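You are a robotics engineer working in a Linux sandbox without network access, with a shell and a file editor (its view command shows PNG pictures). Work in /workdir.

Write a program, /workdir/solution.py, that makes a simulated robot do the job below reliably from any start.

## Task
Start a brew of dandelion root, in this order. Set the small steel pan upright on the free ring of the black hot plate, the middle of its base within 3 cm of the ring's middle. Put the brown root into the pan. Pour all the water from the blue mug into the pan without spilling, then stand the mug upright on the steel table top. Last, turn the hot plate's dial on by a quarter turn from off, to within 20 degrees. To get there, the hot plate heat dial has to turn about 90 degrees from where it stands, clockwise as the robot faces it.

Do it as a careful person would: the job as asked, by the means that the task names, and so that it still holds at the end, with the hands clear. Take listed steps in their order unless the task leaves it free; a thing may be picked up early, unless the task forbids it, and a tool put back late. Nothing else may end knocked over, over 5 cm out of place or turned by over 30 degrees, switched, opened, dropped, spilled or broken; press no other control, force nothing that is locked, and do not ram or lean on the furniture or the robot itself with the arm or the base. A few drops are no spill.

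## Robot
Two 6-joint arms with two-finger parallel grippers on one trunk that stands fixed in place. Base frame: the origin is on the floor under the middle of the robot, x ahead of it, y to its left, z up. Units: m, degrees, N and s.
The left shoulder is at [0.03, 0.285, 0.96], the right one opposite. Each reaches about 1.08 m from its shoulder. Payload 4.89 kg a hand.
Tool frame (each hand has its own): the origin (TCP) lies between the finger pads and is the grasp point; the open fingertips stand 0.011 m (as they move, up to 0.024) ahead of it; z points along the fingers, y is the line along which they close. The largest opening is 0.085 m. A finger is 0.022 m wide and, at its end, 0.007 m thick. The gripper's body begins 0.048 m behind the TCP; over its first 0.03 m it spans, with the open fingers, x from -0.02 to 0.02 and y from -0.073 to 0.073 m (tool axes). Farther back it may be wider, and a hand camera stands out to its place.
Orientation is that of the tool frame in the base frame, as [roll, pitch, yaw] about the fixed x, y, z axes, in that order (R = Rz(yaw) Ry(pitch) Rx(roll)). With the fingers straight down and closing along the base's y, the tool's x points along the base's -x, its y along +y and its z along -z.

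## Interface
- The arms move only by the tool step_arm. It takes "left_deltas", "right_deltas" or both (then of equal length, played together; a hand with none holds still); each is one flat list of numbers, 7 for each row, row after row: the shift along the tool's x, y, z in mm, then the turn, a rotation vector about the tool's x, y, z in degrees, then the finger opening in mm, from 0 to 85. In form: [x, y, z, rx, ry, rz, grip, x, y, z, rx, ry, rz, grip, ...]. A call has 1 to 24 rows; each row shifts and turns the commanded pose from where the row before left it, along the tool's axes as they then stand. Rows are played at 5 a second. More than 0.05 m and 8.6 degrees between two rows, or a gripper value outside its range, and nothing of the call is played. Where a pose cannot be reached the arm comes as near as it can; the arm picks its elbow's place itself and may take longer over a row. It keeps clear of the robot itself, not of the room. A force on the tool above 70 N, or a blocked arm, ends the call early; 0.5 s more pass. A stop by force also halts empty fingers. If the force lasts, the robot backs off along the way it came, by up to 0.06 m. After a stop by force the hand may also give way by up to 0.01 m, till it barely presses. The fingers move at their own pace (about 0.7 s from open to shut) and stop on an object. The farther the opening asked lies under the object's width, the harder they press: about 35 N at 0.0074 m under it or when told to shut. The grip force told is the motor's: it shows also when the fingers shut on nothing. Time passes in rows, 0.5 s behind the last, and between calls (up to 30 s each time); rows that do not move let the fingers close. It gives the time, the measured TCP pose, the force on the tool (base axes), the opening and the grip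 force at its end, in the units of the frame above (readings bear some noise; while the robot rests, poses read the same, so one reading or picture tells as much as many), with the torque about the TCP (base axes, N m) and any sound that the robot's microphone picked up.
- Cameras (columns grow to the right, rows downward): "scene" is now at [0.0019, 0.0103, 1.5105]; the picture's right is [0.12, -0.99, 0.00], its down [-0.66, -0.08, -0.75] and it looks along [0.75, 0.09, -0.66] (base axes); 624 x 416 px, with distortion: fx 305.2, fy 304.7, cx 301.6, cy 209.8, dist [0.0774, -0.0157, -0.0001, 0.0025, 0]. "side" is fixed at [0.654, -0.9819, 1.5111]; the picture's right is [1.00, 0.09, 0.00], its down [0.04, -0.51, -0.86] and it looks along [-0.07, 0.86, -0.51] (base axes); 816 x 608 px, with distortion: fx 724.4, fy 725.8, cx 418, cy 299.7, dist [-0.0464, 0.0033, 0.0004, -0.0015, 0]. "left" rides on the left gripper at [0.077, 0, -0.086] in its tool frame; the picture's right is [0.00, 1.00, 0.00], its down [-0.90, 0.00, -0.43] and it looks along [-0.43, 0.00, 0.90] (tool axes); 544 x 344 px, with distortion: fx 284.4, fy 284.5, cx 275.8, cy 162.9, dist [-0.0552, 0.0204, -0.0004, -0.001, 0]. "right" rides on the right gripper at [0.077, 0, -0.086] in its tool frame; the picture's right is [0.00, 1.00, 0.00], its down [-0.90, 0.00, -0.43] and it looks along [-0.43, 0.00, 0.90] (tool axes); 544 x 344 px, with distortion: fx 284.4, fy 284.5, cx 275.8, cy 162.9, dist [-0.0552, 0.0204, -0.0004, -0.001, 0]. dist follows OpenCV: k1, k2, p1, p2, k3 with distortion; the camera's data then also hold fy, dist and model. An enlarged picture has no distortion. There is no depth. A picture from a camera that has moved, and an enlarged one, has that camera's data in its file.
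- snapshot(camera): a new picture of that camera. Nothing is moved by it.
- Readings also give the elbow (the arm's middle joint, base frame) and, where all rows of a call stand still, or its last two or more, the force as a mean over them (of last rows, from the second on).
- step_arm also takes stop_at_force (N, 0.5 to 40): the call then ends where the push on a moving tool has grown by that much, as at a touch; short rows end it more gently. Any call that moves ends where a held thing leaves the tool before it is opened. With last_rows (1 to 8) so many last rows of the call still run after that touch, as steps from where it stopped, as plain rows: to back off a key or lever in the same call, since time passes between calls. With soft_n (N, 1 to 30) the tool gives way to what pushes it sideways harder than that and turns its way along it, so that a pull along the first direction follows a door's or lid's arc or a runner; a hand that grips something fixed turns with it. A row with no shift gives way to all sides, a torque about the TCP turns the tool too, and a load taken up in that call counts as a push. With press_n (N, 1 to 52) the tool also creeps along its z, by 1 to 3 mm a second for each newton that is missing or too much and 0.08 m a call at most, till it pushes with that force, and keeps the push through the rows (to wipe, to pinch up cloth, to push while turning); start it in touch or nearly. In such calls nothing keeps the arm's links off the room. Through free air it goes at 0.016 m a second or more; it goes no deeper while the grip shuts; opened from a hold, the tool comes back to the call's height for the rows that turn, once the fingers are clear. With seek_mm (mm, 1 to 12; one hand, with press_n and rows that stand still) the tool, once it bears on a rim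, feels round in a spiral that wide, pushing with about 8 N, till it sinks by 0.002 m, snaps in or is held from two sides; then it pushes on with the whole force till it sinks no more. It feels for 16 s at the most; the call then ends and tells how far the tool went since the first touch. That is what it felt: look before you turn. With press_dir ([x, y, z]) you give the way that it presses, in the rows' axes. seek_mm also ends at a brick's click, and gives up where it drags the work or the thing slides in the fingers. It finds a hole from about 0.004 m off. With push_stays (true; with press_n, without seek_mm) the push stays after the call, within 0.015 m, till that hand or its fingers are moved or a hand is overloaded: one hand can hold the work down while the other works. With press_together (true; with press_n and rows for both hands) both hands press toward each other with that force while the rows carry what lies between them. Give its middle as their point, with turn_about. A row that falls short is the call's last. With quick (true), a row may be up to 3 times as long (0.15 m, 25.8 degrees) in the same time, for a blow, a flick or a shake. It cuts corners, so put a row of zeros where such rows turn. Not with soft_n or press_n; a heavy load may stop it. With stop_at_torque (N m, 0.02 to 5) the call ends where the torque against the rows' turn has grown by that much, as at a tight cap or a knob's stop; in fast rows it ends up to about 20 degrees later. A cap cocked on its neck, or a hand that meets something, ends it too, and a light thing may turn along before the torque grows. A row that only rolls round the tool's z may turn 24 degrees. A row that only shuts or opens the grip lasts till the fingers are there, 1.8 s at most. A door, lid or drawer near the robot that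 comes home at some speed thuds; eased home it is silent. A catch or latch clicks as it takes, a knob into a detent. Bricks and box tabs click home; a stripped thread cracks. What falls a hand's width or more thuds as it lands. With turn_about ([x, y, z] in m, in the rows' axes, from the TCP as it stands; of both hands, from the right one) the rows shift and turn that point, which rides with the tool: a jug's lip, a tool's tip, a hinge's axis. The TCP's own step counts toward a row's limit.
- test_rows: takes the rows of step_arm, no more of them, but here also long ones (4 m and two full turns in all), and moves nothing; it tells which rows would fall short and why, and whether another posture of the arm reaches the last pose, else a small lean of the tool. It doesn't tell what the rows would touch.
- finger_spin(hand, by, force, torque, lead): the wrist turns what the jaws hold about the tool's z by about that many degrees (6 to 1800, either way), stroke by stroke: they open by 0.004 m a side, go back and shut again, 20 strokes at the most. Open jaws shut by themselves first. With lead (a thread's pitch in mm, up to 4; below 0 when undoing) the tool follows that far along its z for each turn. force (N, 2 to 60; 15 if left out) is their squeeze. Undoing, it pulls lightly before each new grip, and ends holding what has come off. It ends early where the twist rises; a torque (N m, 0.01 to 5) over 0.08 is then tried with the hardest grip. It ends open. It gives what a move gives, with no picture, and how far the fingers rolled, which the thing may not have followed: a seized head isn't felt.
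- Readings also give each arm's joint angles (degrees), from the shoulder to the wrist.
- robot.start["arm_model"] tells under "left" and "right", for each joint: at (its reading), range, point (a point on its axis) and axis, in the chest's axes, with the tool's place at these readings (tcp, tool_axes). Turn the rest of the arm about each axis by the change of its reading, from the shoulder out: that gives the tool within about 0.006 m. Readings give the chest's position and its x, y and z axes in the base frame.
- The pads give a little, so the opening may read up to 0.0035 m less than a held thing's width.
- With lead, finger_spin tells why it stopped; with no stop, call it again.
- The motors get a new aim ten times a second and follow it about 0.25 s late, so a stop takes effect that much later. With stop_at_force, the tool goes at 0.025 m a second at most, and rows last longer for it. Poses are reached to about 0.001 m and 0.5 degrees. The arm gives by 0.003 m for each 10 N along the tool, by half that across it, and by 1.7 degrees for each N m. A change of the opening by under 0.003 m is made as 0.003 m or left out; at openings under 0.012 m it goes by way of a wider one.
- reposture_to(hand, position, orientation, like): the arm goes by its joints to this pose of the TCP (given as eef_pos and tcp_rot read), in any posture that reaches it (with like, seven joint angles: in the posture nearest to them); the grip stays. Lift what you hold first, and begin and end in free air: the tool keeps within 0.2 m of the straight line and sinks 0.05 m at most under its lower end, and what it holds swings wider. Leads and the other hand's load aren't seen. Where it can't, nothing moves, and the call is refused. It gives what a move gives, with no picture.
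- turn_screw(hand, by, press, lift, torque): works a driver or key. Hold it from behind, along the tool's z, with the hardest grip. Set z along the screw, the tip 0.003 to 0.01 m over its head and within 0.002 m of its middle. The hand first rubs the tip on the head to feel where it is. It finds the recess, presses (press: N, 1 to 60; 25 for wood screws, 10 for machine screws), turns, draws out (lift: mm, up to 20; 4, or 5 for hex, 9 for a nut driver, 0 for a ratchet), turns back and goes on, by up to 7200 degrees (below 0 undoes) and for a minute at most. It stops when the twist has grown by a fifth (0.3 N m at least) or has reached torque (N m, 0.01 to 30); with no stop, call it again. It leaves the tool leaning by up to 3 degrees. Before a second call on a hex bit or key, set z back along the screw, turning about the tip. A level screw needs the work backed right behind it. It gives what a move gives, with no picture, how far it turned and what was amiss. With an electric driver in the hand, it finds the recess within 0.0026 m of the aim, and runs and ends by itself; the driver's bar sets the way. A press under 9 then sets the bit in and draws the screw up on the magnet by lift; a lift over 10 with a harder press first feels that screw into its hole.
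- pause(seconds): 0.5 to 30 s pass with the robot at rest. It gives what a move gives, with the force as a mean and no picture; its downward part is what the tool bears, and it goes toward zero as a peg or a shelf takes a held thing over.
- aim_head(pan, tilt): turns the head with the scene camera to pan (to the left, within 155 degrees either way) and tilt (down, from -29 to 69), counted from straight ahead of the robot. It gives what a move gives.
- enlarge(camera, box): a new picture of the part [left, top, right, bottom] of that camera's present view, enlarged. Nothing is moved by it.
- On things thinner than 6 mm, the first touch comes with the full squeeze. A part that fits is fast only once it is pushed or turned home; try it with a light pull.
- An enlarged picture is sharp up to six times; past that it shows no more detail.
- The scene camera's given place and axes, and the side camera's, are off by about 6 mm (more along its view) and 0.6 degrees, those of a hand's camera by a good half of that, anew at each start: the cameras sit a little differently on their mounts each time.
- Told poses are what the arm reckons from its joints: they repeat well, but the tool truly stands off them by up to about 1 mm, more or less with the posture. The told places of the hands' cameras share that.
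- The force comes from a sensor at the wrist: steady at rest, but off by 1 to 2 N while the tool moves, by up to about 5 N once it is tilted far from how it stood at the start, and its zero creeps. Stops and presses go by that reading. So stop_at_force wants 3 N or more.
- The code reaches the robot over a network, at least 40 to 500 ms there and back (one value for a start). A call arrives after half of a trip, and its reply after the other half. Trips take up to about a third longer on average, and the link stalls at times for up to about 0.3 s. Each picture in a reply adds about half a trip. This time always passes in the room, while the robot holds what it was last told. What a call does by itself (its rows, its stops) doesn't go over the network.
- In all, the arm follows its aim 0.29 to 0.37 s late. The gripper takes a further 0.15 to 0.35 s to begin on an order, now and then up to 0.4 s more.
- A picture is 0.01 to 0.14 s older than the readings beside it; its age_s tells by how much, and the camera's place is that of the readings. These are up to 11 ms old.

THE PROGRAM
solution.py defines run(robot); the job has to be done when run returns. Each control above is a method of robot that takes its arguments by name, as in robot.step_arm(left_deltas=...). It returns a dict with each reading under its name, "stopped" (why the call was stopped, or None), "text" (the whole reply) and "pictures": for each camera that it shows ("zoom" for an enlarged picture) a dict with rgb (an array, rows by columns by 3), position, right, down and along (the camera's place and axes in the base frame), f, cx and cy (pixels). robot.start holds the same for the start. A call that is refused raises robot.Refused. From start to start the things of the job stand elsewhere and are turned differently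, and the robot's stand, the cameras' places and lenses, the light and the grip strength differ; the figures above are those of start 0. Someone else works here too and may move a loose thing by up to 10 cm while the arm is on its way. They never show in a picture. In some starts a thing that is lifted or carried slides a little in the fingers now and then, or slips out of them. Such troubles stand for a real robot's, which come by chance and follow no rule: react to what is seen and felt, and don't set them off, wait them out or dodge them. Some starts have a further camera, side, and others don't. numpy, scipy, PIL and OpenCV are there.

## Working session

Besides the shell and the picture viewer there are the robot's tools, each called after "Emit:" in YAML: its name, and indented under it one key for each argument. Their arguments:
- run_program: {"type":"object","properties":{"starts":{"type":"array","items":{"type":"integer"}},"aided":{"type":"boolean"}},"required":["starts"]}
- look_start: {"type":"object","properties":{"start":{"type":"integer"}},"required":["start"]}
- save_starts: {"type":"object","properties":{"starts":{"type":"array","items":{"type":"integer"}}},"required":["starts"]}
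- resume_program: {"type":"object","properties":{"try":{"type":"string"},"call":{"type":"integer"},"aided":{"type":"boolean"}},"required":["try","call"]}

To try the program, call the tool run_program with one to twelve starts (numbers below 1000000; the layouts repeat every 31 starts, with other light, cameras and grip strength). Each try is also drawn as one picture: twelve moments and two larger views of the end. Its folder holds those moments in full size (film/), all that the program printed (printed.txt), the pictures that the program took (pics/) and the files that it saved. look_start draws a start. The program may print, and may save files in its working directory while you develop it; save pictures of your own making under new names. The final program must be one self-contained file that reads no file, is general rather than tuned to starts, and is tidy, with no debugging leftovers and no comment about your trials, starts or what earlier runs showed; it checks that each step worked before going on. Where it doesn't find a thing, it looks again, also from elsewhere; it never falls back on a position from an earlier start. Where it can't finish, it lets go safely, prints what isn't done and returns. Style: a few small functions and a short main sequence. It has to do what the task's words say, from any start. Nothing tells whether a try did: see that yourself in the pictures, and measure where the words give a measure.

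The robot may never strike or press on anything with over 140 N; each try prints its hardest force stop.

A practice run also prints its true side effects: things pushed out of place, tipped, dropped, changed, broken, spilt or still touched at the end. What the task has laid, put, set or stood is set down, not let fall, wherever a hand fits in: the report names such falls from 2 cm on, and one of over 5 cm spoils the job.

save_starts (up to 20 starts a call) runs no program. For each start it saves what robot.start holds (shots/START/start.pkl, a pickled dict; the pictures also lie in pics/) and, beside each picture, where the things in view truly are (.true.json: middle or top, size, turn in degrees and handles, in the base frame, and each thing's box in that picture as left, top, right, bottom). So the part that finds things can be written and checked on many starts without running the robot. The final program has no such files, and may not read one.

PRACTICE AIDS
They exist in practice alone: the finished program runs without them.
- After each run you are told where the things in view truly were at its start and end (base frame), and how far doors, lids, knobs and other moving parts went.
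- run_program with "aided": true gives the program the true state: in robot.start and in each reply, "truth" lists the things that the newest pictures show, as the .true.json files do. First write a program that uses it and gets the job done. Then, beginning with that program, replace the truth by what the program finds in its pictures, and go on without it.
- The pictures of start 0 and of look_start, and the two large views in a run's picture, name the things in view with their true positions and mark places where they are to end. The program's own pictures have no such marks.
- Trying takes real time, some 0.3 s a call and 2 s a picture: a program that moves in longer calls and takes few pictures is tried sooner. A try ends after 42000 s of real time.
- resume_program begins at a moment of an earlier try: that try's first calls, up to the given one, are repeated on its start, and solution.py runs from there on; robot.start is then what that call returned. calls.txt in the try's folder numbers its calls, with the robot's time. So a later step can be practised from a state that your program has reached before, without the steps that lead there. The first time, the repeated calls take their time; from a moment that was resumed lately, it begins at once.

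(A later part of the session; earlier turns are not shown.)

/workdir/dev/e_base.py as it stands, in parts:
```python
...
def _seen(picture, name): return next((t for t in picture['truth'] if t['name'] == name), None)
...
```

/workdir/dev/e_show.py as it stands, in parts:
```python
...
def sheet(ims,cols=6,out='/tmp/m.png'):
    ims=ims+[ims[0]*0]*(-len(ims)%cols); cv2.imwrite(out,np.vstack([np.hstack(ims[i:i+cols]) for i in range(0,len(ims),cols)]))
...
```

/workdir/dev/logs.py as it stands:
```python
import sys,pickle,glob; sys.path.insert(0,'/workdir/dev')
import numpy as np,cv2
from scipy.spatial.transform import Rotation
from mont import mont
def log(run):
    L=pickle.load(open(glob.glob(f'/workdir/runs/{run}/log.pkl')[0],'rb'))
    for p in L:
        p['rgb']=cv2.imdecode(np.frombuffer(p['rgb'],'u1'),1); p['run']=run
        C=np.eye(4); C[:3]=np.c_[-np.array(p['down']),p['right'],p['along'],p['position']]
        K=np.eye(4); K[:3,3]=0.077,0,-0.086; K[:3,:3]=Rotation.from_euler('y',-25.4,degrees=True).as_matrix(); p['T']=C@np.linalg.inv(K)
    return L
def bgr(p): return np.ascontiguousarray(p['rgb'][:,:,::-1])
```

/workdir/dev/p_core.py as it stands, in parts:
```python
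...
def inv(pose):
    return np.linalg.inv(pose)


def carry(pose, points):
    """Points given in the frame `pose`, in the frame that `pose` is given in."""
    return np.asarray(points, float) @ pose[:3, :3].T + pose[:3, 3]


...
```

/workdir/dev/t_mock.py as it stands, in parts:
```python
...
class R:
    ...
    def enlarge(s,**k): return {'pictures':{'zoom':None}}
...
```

```bash
cd /workdir; cat > dev/dbg.sh <<'E'
grep -v "truth" /workdir/runs/$1/debug.txt | grep -v "@ guesses" | sed 's/^ *//; s/^\. //; s/ *fit / /; s/<[a-z_<]*$//' | tr '\n' ';' | cut -c1-${2:-2500}; echo
E
sh dev/dbg.sh 018_start40; sh dev/dbg.sh 018_start49; grep "truth.*root" runs/018_start49/debug.txt | cut -c1-120
```

```text
 1.22 @ find_plate; 1.33 @ find_plate;pan 0.92 1.09 -0.0038 @ locate;= pan 0.108 0.261 0.900 -178 err -1 -5 2; 0.2 @ confirm;the pan seems to have been moved. I'll try again.;pan 0.96 0.34 0.11 @ locate;= pan 0.101 0.311 0.900 178 err -3 -2 -1; 0.91 @ confirm;stood at [0.0004 0.0003 0.0007] 0.0092 @ stand;pan 1.21 0.78 0.0102 @ locate;= pan 0.000 -0.005 0.965 88 err 0 -1 -0;pan 1.14 0.73 0.0051 @ locate;= pan -0.001 -0.005 0.965 88 err 1 -0 -0; 0.52 @ root_is_in_pan; 0.0116 @ find_root_in_pan; 1.04 @ locate;= root -0.272 0.059 0.907 -89 err 2 2 1; 1.01 @ confirm;root grip 0.01 12.1 @ take_root; 0.75 @ confirm;laid [-0.0002  0.0008 -0.0031] 0.01 12.0 @ add_root; 0.99 @ root_is_in_pan; 0.97 @ find_root_in_pan;pan 1.17 0.33 0.0415 @ locate;= pan -0.002 -0.005 0.965 88 err 0 2 -0;mug 1.33 0.88 0.4 @ locate;= mug -0.220 0.347 0.900 90 err 0 2 0; 1.07 @ confirm; 1.02 @ pinch; 0.3 @ confirm;the pan seems to have been moved. I'll try again.;pan 1.17 0.4 0.0432 @ locate;= pan -0.002 -0.005 0.965 88 err 0 1 -0;mug 1.34 0.81 0.41 @ locate;= mug -0.216 0.354 0.900 78 err 1 3 -2;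 0.95 @ confirm; 1.0 @ pinch; 0.24 @ confirm; 0.83 @ check_mug;mug tilt 2.71 @ check_mug; 0.88 @ check_mug;mug tilt 119.0 @ check_mug; 0.88 @ check_mug;mug tilt 8.89 @ check_mug;stood at [-0.0002  0.0002  0.0031] 0.0104 @ stand;mug 1.35 0.93 0.4 @ locate;= mug -0.165 0.277 0.900 36 err 0 -0 -1; 1.09 @ find_dial;dial [ 0.     -0.0002  0.001 ] 0.12 @ read_dial;centred [ 0.0004 -0.0002  0.0001] 0.34 0.0332 @ twist_dial;centred [ 0.0001 -0.0005 -0.0003] 0.45 0.0332 @ twist_dial;centred [-0.0005 -0.0006 -0.0007] 0.12 0.0332 @ twist_dial;122 play<move<twist_dial<turn_dial ['heard: click']; 1.15 @ find_dial;dial [0.     0.0001 0.0008] 90.12 @ read_dial;The brew is started.;calls 127 clock 248.5;

 1.26 @ find_plate; 1.35 @ find_plate;pan 1.0 0.65 0.0316 @ locate;= pan 0.029 0.341 0.900 -178 err -1 -3 2; 0.95 @ confirm;stood at [0.0001 0.0001 0.0054] 0.0072 @ stand;pan 1.14 0.24 0.034 @ locate;pan 0.61 0.6 0.0334 @ locate;pan 0.6 0.24 -0.0289 @ locate;pan 0.59 0.28 0.0358 @ locate;pan 0.55 0.39 0.0344 @ locate;pan 0.54 0.35 0.0417 @ locate;pan 0.48 0.33 0.0265 @ locate;pan 0.46 0.3 0.07 @ locate;pan 1.2 0.38 0.0255 @ locate;= pan 0.008 0.006 0.965 -126 err -1 3 -0;pan 1.23 0.5 0.0252 @ locate;= pan 0.007 0.006 0.965 -126 err -1 2 -0; 0.63 @ root_is_in_pan; 0.0 @ find_root_in_pan; 1.34 @ locate;= root -0.244 0.124 0.907 -94 err -1 4 0; 0.96 @ confirm;STOP 42 play<squeeze<take_root<add_root stopped in row 1 (right hand): the held thing left the tool; the commanded pose is now the measured one;root grip 0.0084 19.3 @ take_root; 0.57 @ confirm;laid [0.0008 0.0004 0.0004] 0.0084 19.8 @ add_root; 0.78 @ root_is_in_pan; 0.87 @ find_root_in_pan;pan 1.31 0.61 0.0179 @ locate;= pan 0.005 0.008 0.965 -126 err -2 -0 -0;mug 1.46 1.24 0.39 @ locate;= mug -0.216 0.546 0.900 -128 err -2 -3 -1;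 1.1 @ confirm; 0.91 @ pinch; 0.2 @ confirm;the pan seems to have been moved. I'll try again.;pan 1.24 0.08 0.07 @ locate;pan 0.9 0.22 0.06 @ locate;pan 0.79 0.35 0.07 @ locate;pan 0.78 0.17 0.0437 @ locate;pan 0.56 0.68 0.0267 @ locate;pan 0.52 0.48 0.0277 @ locate;pan 0.49 0.18 0.06 @ locate;pan 0.48 0.35 0.07 @ locate;pan 1.22 0.57 0.0175 @ locate;= pan 0.005 0.007 0.965 -126 err -2 -0 -0;mug 1.42 1.08 0.4 @ locate;= mug -0.201 0.550 0.900 -146 err -0 -5 1; 1.18 @ confirm; 0.96 @ pinch; 0.2 @ confirm; 0.75 @ check_mug;mug tilt 2.98 @ check_mug; 0.51 @ check_mug;mug tilt 118.33 @ check_mug; 0.42 @ check_mug;mug tilt 6.28 @ check_mug;stood at [-0.0001 -0.0002  0.0191] 0.0076 @ stand;pressed [ 0.     -0.0007  0.0188] 0.0076 @ stand;mug 1.36 0.07 0.42 @ locate;mug 0.71 0.08 0.0244 @ locate;mug 0.7 0.1 0.06 @ locate;mug 0.6 0.24 0.07 @ locate;mug 0.57 0.15 0.06 @ locate;mug 0.49 0.23 0.0416 @ locate;mug 0.43 0.25 0.07 @ locate;mug 0.42 0.12 0.28 @ locate;mug 1.31 0.98 0.45 @ locate;= mug -0.153 0.286 0.900 -178 err 1 -2 -0; 1.17 @ find_dial;dial [-0.      0.0006  0.0025] -1.4 @ read_dial;centred [0.0003 0.0003 0.    ] 0.19 0.0333 @ twist_dial;centred [-0.0002 -0.0002 -0.0002] 0.32 0.0333 @ twist_dial;centred [-0.0001  0.     -0.0001] 0.21 0.0333 @ twist_dial;123 play<move<twist_dial<turn_dial ['heard: click']; 1.21 @ find_dial;dial [-0.      0.0002  0.0021] 90.63 @ read_dial;The

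      truth dandelion root (0.563, -0.027, 0.937, -96, 0) at play<move<take_root<add_root
      truth dandelion root (0.803, -0.142, 1.097, -98, 33) at play<move<go<add_root
      truth dandelion root (0.805, -0.141, 1.041, -98, 33) at play<move<add_root
      truth dandelion root (0.804, -0.141, 1.011, -98, 30) at play<feel<add_root
```

```bash
cd /workdir/dev; python - <<'E'
from e_show import *
from e_base import _seen
L=log('018_start49'); ims=[]
for i,p in enumerate(L):
    w=p['where']
    if 'pour_water' in w and ('check' in w or 'pinch' in w) or 'check' in w:
        t=_seen(p,'enamel mug'); print(i,p['call'],w[5:28],(carry(inv(p['T']),t['centre'])*1000).round(1),round(t['tilt']),p['width'])
print([(i,p['where'][5:]) for i,p in enumerate(L) if 'confirm<pour' in p['where'] or 'locate<' in p['where']])
cp=[p for p in L if p['where']=='view<confirm<pour_water']; ck=[p for p in L if 'check' in p['where']]
lp=[p for p in L if p['where'].startswith('view<views<locate') and 'set_pan' in p['where']]
ims=[cv2.resize(bgr(p),(380,240),interpolation=3) for p in [cp[0],ck[1],ck[2],lp[1],lp[-2]]]
sheet(ims,5)
E
cd ..; cp solution.py /tmp/sol.py; cat > solution.py <<'E'
def run(robot):
    print([l for l in robot.start['text'].split('\n') if l.startswith('right') and ('grip' in l or 'force' in l or 'pos' in l or 'rot' in l) or 'heard' in l])
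E
```

```text
16 59 confirm<pinch<pour_wate [82.8 31.5 48.9] 0 0.0445
17 63 pinch<pour_water [35.6 33.  15.5] 2 0.012
22 82 confirm<pinch<pour_wate [80.2 29.  52.4] 0 0.0445
23 86 pinch<pour_water [35.5 34.  15.9] 2 0.012
25 91 check_mug<pour_water [35.7 34.2 36.5] 15 0.008
26 97 check_mug<pour_water [32.1 37.4 38.7] 109 0.0076
27 102 check_mug<stand<stand_m [34.  35.3 39.4] 20 0.0076
[(3, 'views<locate<_loc<set_pan'), (5, 'views<locate<_loc<move_vessel<set_pan'), (6, 'views<locate<_loc<move_vessel<set_pan'), (7, 'views<locate<_loc<set_pan<add_root'), (9, 'views<guesses<locate<_loc<add_root'), (10, 'views<locate<_loc<add_root'), (14, 'views<locate<_loc<set_pan<pour_water'), (15, 'views<locate<_loc<pour_water'), (18, 'confirm<pour_water'), (19, 'views<locate<_loc<set_pan<pour_water'), (20, 'views<locate<_loc<set_pan<pour_water'), (21, 'views<locate<_loc<pour_water'), (24, 'confirm<pour_water'), (28, 'views<locate<_loc<stand_mug'), (29, 'views<locate<_loc<stand_mug')]
```

View /tmp/m.png

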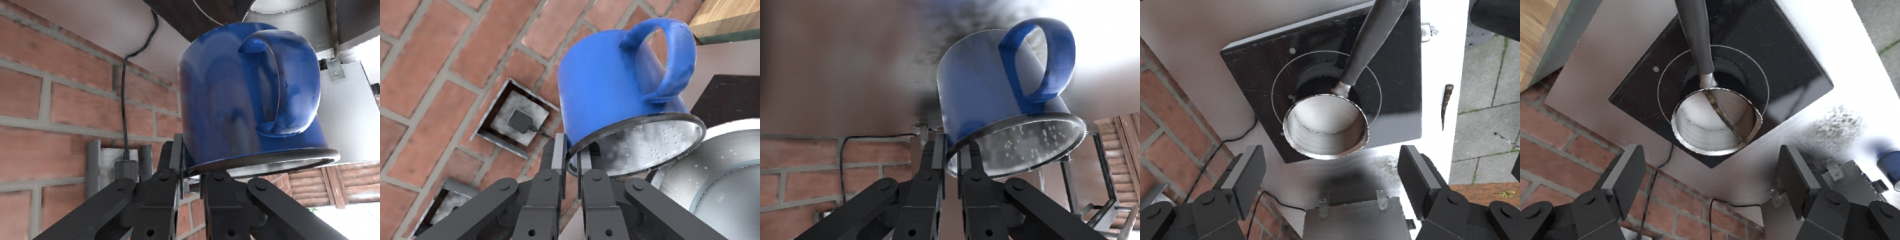

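Emit:
resume_program:
  try: "018_start49"
  call: 42

```text
start 49: the program ran to its end; ended at 86 s after 0 calls; force stops 0; side effects: root broken; picture: runs/019_start49/film.png
truly, at the start (base frame, m): milk pan middle [0.765, 0.19, 0.949], turned 180.0 degrees; hot plate top [0.815, -0.15, 0.965], turned -90.0 degrees; dandelion root middle [0.564, -0.027, 0.908], turned -95.0 degrees; enamel mug middle [0.589, 0.38, 0.94], turned -127.0 degrees; hot plate heat dial middle [0.619, -0.23, 0.937], turned to 210.0 degrees (shut 210.0, open 0.0); mini oven temperature dial middle [0.683, 0.318, 1.092], turned to -0.0 degrees (shut 0.0, open 270.0)
truly, at the end (base frame, m): milk pan middle [0.77, -0.203, 1.014], turned -126.0 degrees; hot plate top [0.815, -0.15, 0.965], turned -90.0 degrees; dandelion root middle [0.564, -0.027, 0.908], turned -96.0 degrees; pan top [0.817, -0.145, 0.97], turned -126.0 degrees; enamel mug middle [0.589, 0.38, 0.94], turned -127.0 degrees; cooking table top top [0.824, 0.2, 0.9], turned -90.0 degrees; hot plate heat dial middle [0.619, -0.23, 0.937], turned to 210.0 degrees (shut 210.0, open 0.0); hot plate middle [0.795, -0.15, 0.932], turned -90.0 degrees; mini oven timer dial middle [0.683, 0.318, 0.994], turned to -0.0 degrees (shut 0.0, open 270.0); mini oven temperature dial middle [0.683, 0.318, 1.092], turned to -0.0 degrees (shut 0.0, open 270.0)
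truly, parts that move: hot plate heat dial turns from 210 (shut) to 0 (open) degrees: 210 at the start, 210 to 210 on the way, 210 at the end; mini oven temperature dial turns from 0 (shut) to 270 (open) degrees: -0 at the start, -0 to -0 on the way, -0 at the end; mini oven timer dial turns from 0 (shut) to 270 (open) degrees: -0 at the start, -0 to -0 on the way, -0 at the end; mini oven door turns from 0 (shut) to 88 (open) degrees: -0 at the start, -0 to -0 on the way, -0 at the end; kettle lid turns from 0 (shut) to 82 (open) degrees: -0 at the start, -0 to -0 on the way, -0 at the end
['right_eef_pos: [0.5654, -0.033, 0.9287]', 'right_tcp_rot: [179.5, 19.9, 85.4]', 'right_force: [-1.4, -0.8, -1.0]', 'right_mean force: [-1.41, -0.67, -0.97]', 'right_grip_width: 0.0148', 'right_finger_force: 1.3']
```

Emit:
resume_program:
  try: "018_start49"
  call: 41

```text
start 49: the program ran to its end; ended at 84 s after 0 calls; force stops 0; side effects: root is still touched; picture: runs/020_start49/film.png
truly, at the start (base frame, m): milk pan middle [0.765, 0.19, 0.949], turned 180.0 degrees; hot plate top [0.815, -0.15, 0.965], turned -90.0 degrees; dandelion root middle [0.564, -0.027, 0.908], turned -95.0 degrees; enamel mug middle [0.589, 0.38, 0.94], turned -127.0 degrees; hot plate heat dial middle [0.619, -0.23, 0.937], turned to 210.0 degrees (shut 210.0, open 0.0); mini oven temperature dial middle [0.683, 0.318, 1.092], turned to -0.0 degrees (shut 0.0, open 270.0)
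truly, at the end (base frame, m): milk pan middle [0.77, -0.203, 1.014], turned -126.0 degrees; hot plate top [0.815, -0.15, 0.965], turned -90.0 degrees; dandelion root middle [0.564, -0.027, 0.908], turned -95.0 degrees; pan top [0.817, -0.145, 0.97], turned -126.0 degrees; enamel mug middle [0.589, 0.38, 0.94], turned -127.0 degrees; cooking table top top [0.824, 0.2, 0.9], turned -90.0 degrees; hot plate heat dial middle [0.619, -0.23, 0.937], turned to 210.0 degrees (shut 210.0, open 0.0); hot plate middle [0.795, -0.15, 0.932], turned -90.0 degrees; mini oven timer dial middle [0.683, 0.318, 0.994], turned to -0.0 degrees (shut 0.0, open 270.0); mini oven temperature dial middle [0.683, 0.318, 1.092], turned to -0.0 degrees (shut 0.0, open 270.0)
truly, parts that move: hot plate heat dial turns from 210 (shut) to 0 (open) degrees: 210 at the start, 210 to 210 on the way, 210 at the end; mini oven temperature dial turns from 0 (shut) to 270 (open) degrees: -0 at the start, -0 to -0 on the way, -0 at the end; mini oven timer dial turns from 0 (shut) to 270 (open) degrees: -0 at the start, -0 to -0 on the way, -0 at the end; mini oven door turns from 0 (shut) to 88 (open) degrees: -0 at the start, -0 to -0 on the way, -0 at the end; kettle lid turns from 0 (shut) to 82 (open) degrees: -0 at the start, -0 to -0 on the way, -0 at the end
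['right_eef_pos: [0.5653, -0.033, 0.9287]', 'right_tcp_rot: [179.5, 19.9, 85.4]', 'right_force: [-1.5, -0.8, -1.2]', 'right_mean force: [-1.38, -0.77, -0.87]', 'right_grip_width: 0.0108', 'right_finger_force: 0.2']
```

```bash
cd /workdir; sed -n 35,45p runs/018_start49/calls.txt | tr '\n' ';'; ls runs/018_start49
```

```text
35 75.8 s step_arm;36 76.0 s snapshot;37 77.3 s step_arm;38 79.8 s step_arm;39 81.6 s step_arm;40 82.7 s step_arm;41 84.2 s step_arm;42 86.3 s step_arm;43 87.4 s step_arm;44 89.2 s step_arm;45 90.7 s step_arm;calls.txt
debug.txt
film
film.png
log.pkl
pics
printed.txt
solution.py
```

```bash
cd /workdir; cat > solution.py <<'E'
def run(robot):
    for o in (9.3,):
        r=robot.step_arm(right_deltas=[0,0,0,0,0,0,o]); print(o,r['right_grip_width'],r['right_finger_force'],r['right_force'],r['clock'],r['stopped'])
    for i in range(4):
        r=robot.pause(seconds=0.5); print(r['right_grip_width'],r['right_finger_force'],r['right_force'])
    robot.enlarge(camera='right',box=[216,170,336,260])
E
```

```text
(no output)
```

Emit:
resume_program:
  try: "018_start49"
  call: 40

```text
start 49: the program ran to its end; ended at 90 s after 6 calls; force stops 0; side effects: root broken; root is still touched; picture: runs/021_start49/film.png
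truly, at the start (base frame, m): milk pan middle [0.765, 0.19, 0.949], turned 180.0 degrees; hot plate top [0.815, -0.15, 0.965], turned -90.0 degrees; dandelion root middle [0.564, -0.027, 0.908], turned -95.0 degrees; enamel mug middle [0.589, 0.38, 0.94], turned -127.0 degrees; hot plate heat dial middle [0.619, -0.23, 0.937], turned to 210.0 degrees (shut 210.0, open 0.0); mini oven temperature dial middle [0.683, 0.318, 1.092], turned to -0.0 degrees (shut 0.0, open 270.0)
truly, at the end (base frame, m): milk pan middle [0.77, -0.203, 1.014], turned -126.0 degrees; hot plate top [0.815, -0.15, 0.965], turned -90.0 degrees; dandelion root middle [0.564, -0.027, 0.908], turned -96.0 degrees; pan top [0.817, -0.145, 0.97], turned -126.0 degrees; enamel mug middle [0.589, 0.38, 0.94], turned -127.0 degrees; cooking table top top [0.824, 0.2, 0.9], turned -90.0 degrees; hot plate heat dial middle [0.619, -0.23, 0.937], turned to 210.0 degrees (shut 210.0, open 0.0); hot plate middle [0.795, -0.15, 0.932], turned -90.0 degrees; mini oven timer dial middle [0.683, 0.318, 0.994], turned to -0.0 degrees (shut 0.0, open 270.0); mini oven temperature dial middle [0.683, 0.318, 1.092], turned to -0.0 degrees (shut 0.0, open 270.0)
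truly, parts that move: hot plate heat dial turns from 210 (shut) to 0 (open) degrees: 210 at the start, 210 to 210 on the way, 210 at the end; mini oven temperature dial turns from 0 (shut) to 270 (open) degrees: -0 at the start, -0 to -0 on the way, -0 at the end; mini oven timer dial turns from 0 (shut) to 270 (open) degrees: -0 at the start, -0 to -0 on the way, -0 at the end; mini oven door turns from 0 (shut) to 88 (open) degrees: -0 at the start, -0 to -0 on the way, -0 at the end; kettle lid turns from 0 (shut) to 82 (open) degrees: -0 at the start, -0 to -0 on the way, -0 at the end
9.3 0.0097 34.6 [-1.6, -0.7, -1.1] 84.1 None
0.0087 0.0 [-1.5, -0.8, -0.9]
0.0087 0.4 [-1.8, -0.8, -0.8]
0.0087 0.1 [-1.5, -0.5, -1.0]
0.0087 0.0 [-1.2, -0.7, -1.2]
```

```bash
cd /workdir; ls; ls dev; wc -l dev/p_*.py; cat dev/p_core.py
```

```text
__pycache__
dev
pics
runs
shots
solution.py
start0
base.py
build.sh
dbg.sh
e_base.py
e_held.py
e_mask.py
e_plate.py
e_prof.py
e_rep.py
e_rest.py
e_root.py
e_show.py
e_show2.py
e_show3.py
e_ves.py
logs.py
m1.jpg
m2.jpg
mont.py
old_core.py
old_job.py
old_plan.py
p_core.py
p_debug.py
p_hand0.py
p_job.py
p_plan.py
p_see.py
p_stub.py
t_feas.py
t_ik.py
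t_mock.py
t_plan.py
t_pour.py
t_why.py
table.py
table2.py
tools.py
x_pour.py
  242 dev/p_core.py
   60 dev/p_debug.py
   42 dev/p_hand0.py
  371 dev/p_job.py
  164 dev/p_plan.py
  258 dev/p_see.py
   23 dev/p_stub.py
 1160 total
from collections import namedtuple
from functools import partial
from itertools import product

import cv2
import numpy as np
from scipy.spatial.transform import Rotation

# ---------------------------------------------------------------- poses (4x4 matrices; m, degrees)


def shift(x=0.0, y=0.0, z=0.0):
    pose = np.eye(4)
    pose[:3, 3] = x, y, z
    return pose


def turn(x=0.0, y=0.0, z=0.0):
    pose = np.eye(4)
    pose[:3, :3] = Rotation.from_rotvec([x, y, z], degrees=True).as_matrix()
    return pose


def inv(pose):
    return np.linalg.inv(pose)


def carry(pose, points):
    """Points given in the frame `pose`, in the frame that `pose` is given in."""
    return np.asarray(points, float) @ pose[:3, :3].T + pose[:3, 3]


def wrap(angle):
    return (angle + 180) % 360 - 180


def heading(pose):
    return np.degrees(np.arctan2(pose[1, 0], pose[0, 0]))


def aim(azimuth=0.0, lean=0.0):
    """Fingers down, leaning ahead by `lean` toward `azimuth`, the hand camera behind them."""
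    return turn(z=azimuth) @ turn(y=180 - lean)


def gap(a, b):
    """Distance and angle between two poses."""
    cosine = (np.trace(a[:3, :3].T @ b[:3, :3]) - 1) / 2
    return np.linalg.norm(a[:3, 3] - b[:3, 3]), np.degrees(np.arccos(np.clip(cosine, -1, 1)))


def blend(a, b, parts):
    """The poses at these parts of the way from a to b."""
    parts = np.asarray(parts)[:, None]
    axis = Rotation.from_matrix(a[:3, :3].T @ b[:3, :3]).as_rotvec()
    poses = np.tile(np.eye(4), (len(parts), 1, 1))
    poses[:, :3, :3] = a[:3, :3] @ Rotation.from_rotvec(parts * axis).as_matrix()
    poses[:, :3, 3] = a[:3, 3] + parts * (b[:3, 3] - a[:3, 3])
    return poses


def between(path, step=0.04, twist=8.0):
    """The path after its first pose, filled in so that no step is longer than given."""
    filled = []
    for a, b in zip(path, path[1:]):
        count = int(max(1, *np.ceil(np.divide(gap(a, b), (step, twist)))))
        filled.extend(blend(a, b, np.arange(1, count + 1) / count))
    return filled


def first(entry):
    return entry[0]


# ---------------------------------------------------------------- the workplace and its things

TABLE_Z, PLATE_Z = 0.9, 0.965
FURNITURE = [  # x, y, z spans from the floor under the ring's middle, x toward the wall
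    ((-0.291, 0.31), (-1.5, 0.95), (0.0, TABLE_Z)),        # table and counter
    ((-0.188, 0.15), (-0.145, 0.145), (TABLE_Z, 0.93)),    # hot plate, whose front slopes
    ((-0.18, 0.15), (-0.143, 0.143), (0.93, PLATE_Z)),
    ((-0.21, -0.18), (-0.097, -0.063), (0.92, 0.954)),     # its dial
    ((-0.122, 0.195), (0.425, 0.875), (TABLE_Z, 1.175)),   # oven
    ((-0.143, -0.12), (0.45, 0.49), (0.975, 1.11)),        # its dials
    ((-0.172, -0.12), (0.53, 0.855), (1.125, 1.15)),       # its handle
    ((0.24, 0.33), (-0.5, 0.4), (1.05, 1.19)),             # sockets
    ((0.31, 0.6), (-2.0, 2.0), (0.0, 3.0)),                # wall
    ((-0.12, 0.17), (-0.7, -0.38), (TABLE_Z, 1.16))]       # kettle
TRUNK = [((-0.11, -0.03), (-0.04, 0.04), (0.8, 1.45)), ((-0.11, 0.06), (-0.08, 0.08), (1.42, 1.6)),  # mast, head
         ((-0.12, 0.18), (-0.56, 0.56), (0.0, 0.8)),                                                  # beam
         ((-0.04, 0.16), (0.32, 0.52), (0.8, 1.03)), ((-0.04, 0.16), (-0.52, -0.32), (0.8, 1.03))]   # shoulders
DIAL = shift(-0.186, -0.08, 0.934) @ turn(y=12.7)  # its foot on the panel, x along its axis into the plate

# A vessel's frame lies in the middle of its base, with x toward its handle. Its parts are balls round handle and spout.
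Vessel = namedtuple("Vessel", "name middle wall rim height opening parts")
PAN = Vessel("pan", (0.03, 0, 0.07), 0.065, 0.070, 0.070, 32,
             np.r_[np.linspace((0.085, 0, 0.057, 0.015), (0.206, 0, 0.087, 0.015), 6), [(0, -0.07, 0.06, 0.015)]])
MUG = Vessel("mug", (0, 0, 0.08), 0.039, 0.043, 0.080, 44,
             np.array([(0.05, 0, 0.06, 0.011), (0.065, 0, 0.052, 0.011), (0.058, 0, 0.03, 0.011)]))
ROOT = namedtuple("Root", "name middle")("root", (0, 0, 0))  # its frame lies in its middle, with x toward the thick end


def block(frame, xs, ys, zs, rounding=0.0):
    """An obstacle: a box in `frame`, widened all round its z by `rounding`."""
    spans = np.array([xs, ys, zs], float)
    return inv(frame @ shift(*spans.mean(1))), np.ptp(spans, axis=1) / 2, rounding


def ball_blocks(frame, balls):
    return [block(frame, (x, x), (y, y), (z - r, z + r), r) for x, y, z, r in balls]


def vessel_blocks(vessel, pose):
    return [block(pose, (0, 0), (0, 0), (0, vessel.height), vessel.rim)] + ball_blocks(pose, vessel.parts)


def circle(radius, z=0.0, count=8):
    angles = np.arange(count) * 2 * np.pi / count
    return np.c_[radius * np.cos(angles), radius * np.sin(angles), np.full(count, z)]


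def vessel_balls(vessel, hold):
    """Balls round a vessel, in the frame of the tool that holds it at `hold`."""
    body = np.r_[circle(vessel.rim - 0.01, 0.01), circle(vessel.rim - 0.01, vessel.height - 0.01)]
    balls = np.r_[np.c_[body, np.full(len(body), 0.012)], vessel.parts]
    return np.c_[carry(inv(hold), balls[:, :3]), balls[:, 3]]


# ---------------------------------------------------------------- reach, room and routes

ARM_BASE = np.array([0.06, 0.42, 0.96])
UPPER_ARM, FOREARM, WRIST_ASIDE, WRIST_LINK, HAND_LENGTH = 0.425, 0.392, 0.134, 0.1, 0.242
JOINT_RANGE = np.array([[-165, -85, 14, -58, 18, -168], [165, 105, 156, 265, 162, 168]])
FINGER = [(0.017, 0.004, 0.011), (0.033, -0.022, 0.011), (0.045, -0.04, 0.011), (0.055, -0.064, 0.014)]
HAND_BALLS = np.array([(0, side * y, z, r) for y, z, r in FINGER for side in (1, -1)] + [  # x, y, z, radius
    (0, 0, -0.045, 0.021), (0, 0, -0.11, 0.04), (0, 0, -0.15, 0.042), (0, 0, -0.195, 0.046), (0, 0, -0.242, 0.06),
    (0.08, 0, -0.098, 0.024), (-0.043, 0, -0.088, 0.021), (-0.043, 0, -0.112, 0.021)])
NO_LOAD = np.zeros((0, 4))


def mirror(side):
    return np.array([1, 1 if side == "left" else -1, 1])


def posture(side, poses):
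    """For tool poses: the joint angles with the elbow up (NaN out of reach), and balls round the links."""
    tool_x, tool_z, tcp = (poses[:, :3, k] * mirror(side) for k in (0, 2, 3))
    wrist = tcp - HAND_LENGTH * tool_z - ARM_BASE
    with np.errstate(invalid="ignore"):
        pan = -np.arctan2(wrist[:, 1], wrist[:, 0]) - np.arcsin(WRIST_ASIDE / np.hypot(*wrist[:, :2].T))
        out, across = np.c_[np.cos(pan), -np.sin(pan), 0 * pan], np.c_[np.sin(pan), np.cos(pan), 0 * pan]
        link = np.cross(tool_z, across)
        link /= np.linalg.norm(link, axis=1, keepdims=True)
        knuckle = wrist - WRIST_LINK * link
        far, high = np.sum(knuckle * out, 1), knuckle[:, 2]
        bend = np.arccos((far ** 2 + high ** 2 - UPPER_ARM ** 2 - FOREARM ** 2) / (2 * UPPER_ARM * FOREARM))
    lift = np.arctan2(far, high) - np.arctan2(FOREARM * np.sin(bend), UPPER_ARM + FOREARM * np.cos(bend))
    pitch = lift + bend + np.arctan2(link[:, 2], np.sum(link * out, 1))
    swing = np.arccos(np.clip(-np.sum(tool_z * across, 1), -1, 1))
    roll = np.arctan2(np.sum(np.cross(link, tool_x) * tool_z, 1), -np.sum(link * tool_x, 1))
    elbow = UPPER_ARM * (out * np.sin(lift)[:, None] + np.outer(np.cos(lift), [0, 0, 1]))
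    outer = knuckle + WRIST_ASIDE * across
    spots = [knuckle, elbow - WRIST_ASIDE * across] + [elbow + k * (outer - elbow) for k in np.linspace(0, 1, 6)]
    links = (np.stack(spots, 1) + ARM_BASE) * mirror(side)
    return np.degrees(np.c_[pan, lift, bend, pitch, swing, roll]), links, [.06, .075, .07, .055, .05, .05, .05, .06]


def arm_blocks(side, pose):
    """An arm at rest, as an obstacle for the other."""
    _, (links,), radii = posture(side, pose[None])
    return ball_blocks(np.eye(4), np.c_[links, np.add(radii, 0.03)][[1, 2, 4, 6]]) + ball_blocks(pose, [(0, 0, -0.12, 0.13)])


def clearance(centres, radii, blocks):
    """For each set of balls, the least room between any of them and any of the blocks."""
    rooms = []
    for into_block, half, rounding in blocks:
        over = np.abs(carry(into_block, centres)) - half
        aside = np.linalg.norm(np.maximum(over[..., :2], 0), axis=-1) - rounding
        rooms.append(np.hypot(np.maximum(aside, 0), np.maximum(over[..., 2], 0)) - radii)
    return np.min(rooms, axis=(0, 2))


def ease_at(side, poses, blocks, load):
    """How well an arm can take these poses in turn: below 0 not at all, at 1 with room to spare."""
    joints, links, link_radii = posture(side, poses)
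    if np.isnan(joints).any() or np.abs(np.diff(joints, axis=0, prepend=joints[:1])).max() > 45:
        return np.full(len(poses), -9.0)
    spare = np.minimum(joints - JOINT_RANGE[0], JOINT_RANGE[1] - joints).min(1)
    balls = np.r_[HAND_BALLS, load]
    centres = np.einsum("nij,kj->nki", poses[:, :3, :3], balls[:, :3]) + poses[:, None, :3, 3]
    room = clearance(np.concatenate([centres, links], 1), np.r_[balls[:, 3], link_radii], blocks)
    return np.minimum(np.minimum(spare / 20, room / 0.03), 1.0)


def ease(side, path, blocks, load=NO_LOAD):
    return ease_at(side, np.array(path[:1] + between(path)), blocks, load).min()


def lifted(pose, by):
    return shift(z=by) @ pose


def ways(side, start, goal):
    """Paths to choose from: straight, higher, drawn in toward the arm, and untwisting the wrist half way."""
    def outward(pose):
        x, y, _ = pose[:3, 3] - ARM_BASE * mirror(side)
        return np.degrees(np.arctan2(y, x))

    def via(pose, height, draw):
        return shift(*carry(turn(z=outward(pose)), (-draw, 0, height - pose[2, 3]))) @ pose

    yield [start, goal]
    for rise, draw_start, draw_goal in product((0, 0.04, 0.09, 0.16, 0.26), *[(0, 0.07, 0.16, -0.07)] * 2):
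        height = max(start[2, 3], goal[2, 3]) + rise
        a, b = via(start, height, draw_start), via(goal, height, draw_goal)
        yield [start, a, b, goal]
        for end in (a, b):
            middle = shift(*(a + b)[:3, 3] / 2)
            middle[:3, :3] = turn(z=outward(middle) + 90 - heading(end @ turn(z=90)))[:3, :3] @ end[:3, :3]
            yield [start, a, middle, b, goal]


def route(side, start, goal, blocks, load=NO_LOAD):
    """The best way from start to goal, as (ease, path). Close to its ends it may be as tight as they are."""
    def length(path):
        return sum(np.dot(gap(a, b), (1, 0.002)) for a, b in zip(path, path[1:]))

    def score(path):
        poses = np.array(path[:1] + between(path, step=0.02))
        eases = ease_at(side, poses, blocks, load)
        gone = np.r_[0, np.cumsum(np.linalg.norm(np.diff(poses[:, :3, 3], axis=0), axis=1))]
        hoped = np.minimum(np.minimum(eases[0] + 8 * gone, eases[-1] + 8 * (gone[-1] - gone)), 1.0)
        least = np.minimum(hoped - 0.15, 0.0)
        return ((eases - least) / (hoped - least)).min() if eases.min() > -1 else -9.0

    best = (-10.0, None)
    for path in sorted(ways(side, start, goal), key=length):
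        best = max(best, (score(path), path), key=first)
        if best[0] > 0.85:
            break
    return best
```

```bash
cd /workdir; cat dev/p_plan.py
```

```text
# ---------------------------------------------------------------- plans

HANG = 6.5      # a vessel that is pinched by its rim hangs this far off the line of the fingers
HOVER = 0.06    # the hand comes down on a thing from this far above its grasp
POUR_TILT = 115
ROOT_SLOPE = 33  # the root is longer than the pan is wide, so it goes in aslant
CAMERA = shift(0.077, 0, -0.086) @ turn(y=-25.4)  # on the tool, z along its view

Plan = namedtuple("Plan", "score grasp hold path")


def pinches(side, vessel, pose, blocks, leans):
    """The rim pinches within reach, as (ease, grasp, hold): the tool in the vessel's frame, standing and hanging."""
    found, blocks = [], blocks + ball_blocks(pose, vessel.parts)
    open_fingers = np.array([(0, sign * (vessel.opening / 2000 + y), z, 0.011)
                             for y, z in ((0.001, 0.004), (0.016, -0.022)) for sign in (1, -1)])
    for azimuth, wall, lean in product(range(0, 360, 12), (1, -1), leans):
        spot = turn(z=azimuth) @ shift(0.00008 * lean, wall * vessel.wall, vessel.height - 0.022 + 0.00022 * abs(lean))
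        tool = aim(0, lean) @ shift(z=-0.005)
        grasp, hold = spot @ tool, spot @ turn(x=-wall * HANG) @ tool
        score = ease(side, [pose @ grasp, lifted(pose @ hold, 0.03), lifted(pose @ grasp, HOVER)], blocks, open_fingers)
        if score > 0:
            found.append((score * (1 - abs(lean) / 250 - 0.1 * (lean < 0)), grasp, hold))
    return found


def with_route(side, options, start_of, blocks, load_of):
    """Of the best few plans, the one that is best when the way to its path's beginning is counted too."""
    best = None
    for plan in sorted(options, key=first, reverse=True)[:20]:
        if plan.score <= 0 or best and best.score >= 0.7 * plan.score:
            break
        score = plan.score * min(1.0, route(side, start_of(plan), plan.path[0], blocks, load_of(plan))[0] / 0.6)
        if score > (best.score if best else 0):
            best = plan._replace(score=score)
    return best


def dial_pose(dial, angle, out=0.016, up=0.0):
    """The hand over the dial with its fingers on the round body, swung clockwise by `angle`."""
    return dial @ turn(x=angle) @ shift(-out, 0, up) @ aim(0, 15) @ shift(z=-0.014)


def plan_carry(side, vessel, pose, places, blocks):
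    """Pinch a vessel and stand it at one of these places, turning it no more than need be."""
    options = []
    for (score, grasp, hold), place in product(pinches(side, vessel, pose, blocks, (10, 22, 33, 42, 50, -33, -45)), places):
        path = [lifted(place @ hold, 0.03), place @ hold]
        score = min(score, ease(side, [path[1], lifted(path[1], HOVER)], blocks))
        twist = abs(grasp[1, 3]) / vessel.wall  # the handle's weight would turn the vessel in the fingers
        options.append(Plan(score * (1 - gap(pose, place)[1] / 900 - twist / 6), grasp, hold, path))
    return with_route(side, options, lambda plan: lifted(pose @ plan.hold, 0.03), blocks,
                      lambda plan: vessel_balls(vessel, plan.hold))


def ring_places(plate):
    """The pan on the ring with its handle out of the way of the later steps."""
    return [plate @ shift(z=PLATE_Z) @ turn(z=a) for a in (-120, -90, -60, 45, 70, 95)]


def table_places(plate):
    """The mug on the stretch of table that the pan has left free."""
    return [plate @ shift(-0.17, 0.28, TABLE_Z) @ turn(z=a) for a in range(0, 360, 20)]


def root_pose(pan, azimuth, aside):
    """The root aslant in the pan, its x toward the lower end."""
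    return pan @ turn(z=azimuth) @ shift(-0.002, aside, 0.047) @ turn(y=ROOT_SLOPE)


def plan_root(side, root, pan, blocks):
    """Grasp the root across its thicker half and lay it off the pan's middle, to leave room for the water."""
    wall = [block(pan @ shift(*spot), (0, 0), (0, 0), (0, PAN.height), 0.006) for spot in circle(0.068, count=24)]
    grasps = []
    for along, facing, lean, tilt in product((0.005, 0.015, 0.035), (0, 180), (-20, 0, 20), (0, 8, -8, 15, -15)):
        tips = 0.0015 + 0.011 * abs(np.sin(np.radians(lean))) + 0.017 * abs(np.sin(np.radians(tilt)))
        grasp = shift(along, 0, tips - 0.007) @ turn(x=tilt) @ aim(facing, lean) @ shift(z=-0.024)
        score = ease(side, [root @ grasp, root @ grasp @ shift(z=-HOVER)], blocks + vessel_blocks(PAN, pan))
        if score > 0:
            liking = min(score, 0.3) - abs(tilt) / 120 - abs(lean) / 400 - 0.05 * (along < 0.01)
            grasps += [(liking - flip / 1200, grasp, turn(z=flip) @ turn(x=-tilt) @ grasp) for flip in (0, 180)]
    options = []
    for (liking, grasp, hold), azimuth, aside in product(sorted(grasps, key=first)[-24:], range(0, 360, 30), (0.013, -0.013)):
        laid = root_pose(pan, azimuth, aside) @ hold
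        path = [lifted(laid, 0.085), laid]
        room = ease(side, path, blocks + wall + ball_blocks(pan, PAN.parts[:-1]))
        if room > 0:
            options.append(Plan(0.4 + liking + min(room, 0.4) - gap(root @ grasp, laid)[1] / 1500, grasp, hold, path))
    return with_route(side, options, lambda plan: lifted(root @ plan.grasp, 0.03), blocks + vessel_blocks(PAN, pan),
                      lambda plan: root_balls(plan.hold))


def root_balls(hold):
    return np.c_[carry(inv(hold), np.linspace((-0.06, 0, 0), (0.06, 0, 0), 5)), np.full(5, 0.008)]


def spout_over(pan, root, azimuth):
    """Where a stream toward `azimuth` begins if it is to fall farthest from the pan's wall and the root: (room, frame)."""
    frame = pan @ turn(z=azimuth)
    lips = np.array(list(product(np.arange(-0.055, 0.03, 0.003), np.arange(-0.045, 0.046, 0.003), [0])))
    stream = lips[:, None] + np.outer((0, 0.014, 0.028), (1, 0, 0))
    off_root = np.abs(carry(inv(root) @ frame, stream)[..., 1]) - 0.007
    room = np.minimum(0.063 - np.linalg.norm(stream, axis=2), off_root).min(1)
    return room.max(), frame @ shift(*lips[room.argmax()])


def pour_pose(spout, tilt):
    """The mug, x toward its lip, tilted with the lip as low over the pan's rim as the mug's foot allows."""
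    rise = 0.014 + MUG.height * max(0.0, np.cos(np.radians(tilt)))
    return spout @ shift(z=PAN.height + rise) @ turn(y=tilt) @ shift(-MUG.rim, 0, -MUG.height)


def plan_pour(side, mug, pan, root, blocks):
    """Pinch the mug and tip it over a part of its rim that is far from both the fingers and its handle."""
    def path_of(spout, at_lip, tilts):
        poses = [pour_pose(spout, tilt) @ at_lip for tilt in tilts]
        return [lifted(poses[0], 0.01)] + poses

    def rate(room, spout, at_lip):
        return ease(side, path_of(spout, at_lip, (0, 60, POUR_TILT)), around) * min(1.0, room / 0.025), spout

    around, pours, options = blocks + vessel_blocks(PAN, pan), {}, []
    spouts = [spout_over(pan, root, azimuth) for azimuth in range(0, 360, 10)]
    for (score, grasp, hold), off in product(pinches(side, MUG, mug, around, (38, 48, -48)), (25, -25, 40, -40, 55, -55)):
        lip = wrap(np.degrees(np.arctan2(grasp[1, 3], grasp[0, 3])) + 180 + off)
        at_lip = turn(z=-lip) @ hold
        key = tuple(at_lip.round(2).flat)
        if key not in pours:
            pours[key] = sorted((rate(*spout, at_lip) for spout in spouts), key=first)[-3:]
        for pour_score, spout in pours[key]:
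            if abs(lip) > 65 and pour_score > 0:
                path = path_of(spout, at_lip, range(0, POUR_TILT + 1, 5))
                liking = 1 - abs(off) / 200 - gap(mug @ hold, path[0])[1] / 900
                options.append(Plan(min(score, pour_score) * liking, grasp, hold, path))
    return with_route(side, options, lambda plan: lifted(mug @ plan.hold, 0.03), around,
                      lambda plan: vessel_balls(MUG, plan.hold))


def plan_stand(side, start, hold, places, blocks):
    """The place where the hand best stands the mug that it holds."""
    def liking(place):
        return ease(side, [place @ hold, lifted(place @ hold, HOVER)], blocks) - gap(start, place @ hold)[1] / 600

    return max(places, key=liking)


def parked(side, aside=0):
    sign = mirror(side)[1]
    return turn(z=-sign * abs(aside) / 2) @ shift(0.3, sign * 0.7, 1.32) @ aim(sign * 30)


def viewpoints(side, start, spot, distance, blocks, facing):
    """The poses from which the hand camera has a free view of a spot; first those near, and looking along `facing`."""
    sight = np.c_[carry(CAMERA, np.linspace((0, 0, 0.1), (0, 0, distance - 0.1), 4)), np.full(4, 0.015)]
    options = []
    for azimuth, slant in product(range(0, 360, 15), (-25, -10, 10, 25, 35, 45, 55, 65)):
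        camera = shift(*spot) @ aim(azimuth, slant) @ shift(z=-distance)
        pose, askew = camera @ inv(CAMERA), np.degrees(np.arccos(np.clip(camera[:3, 2] @ facing, -1, 1)))
        score = ease(side, [pose], blocks, sight)
        if score > 0.4 and askew < 56:
            options.append((score - askew / 90 - (25 - min(slant, 25)) / 200 - gap(start, pose)[1] / 600, pose))
    return [pose for _, pose in sorted(options, key=first, reverse=True)]
```

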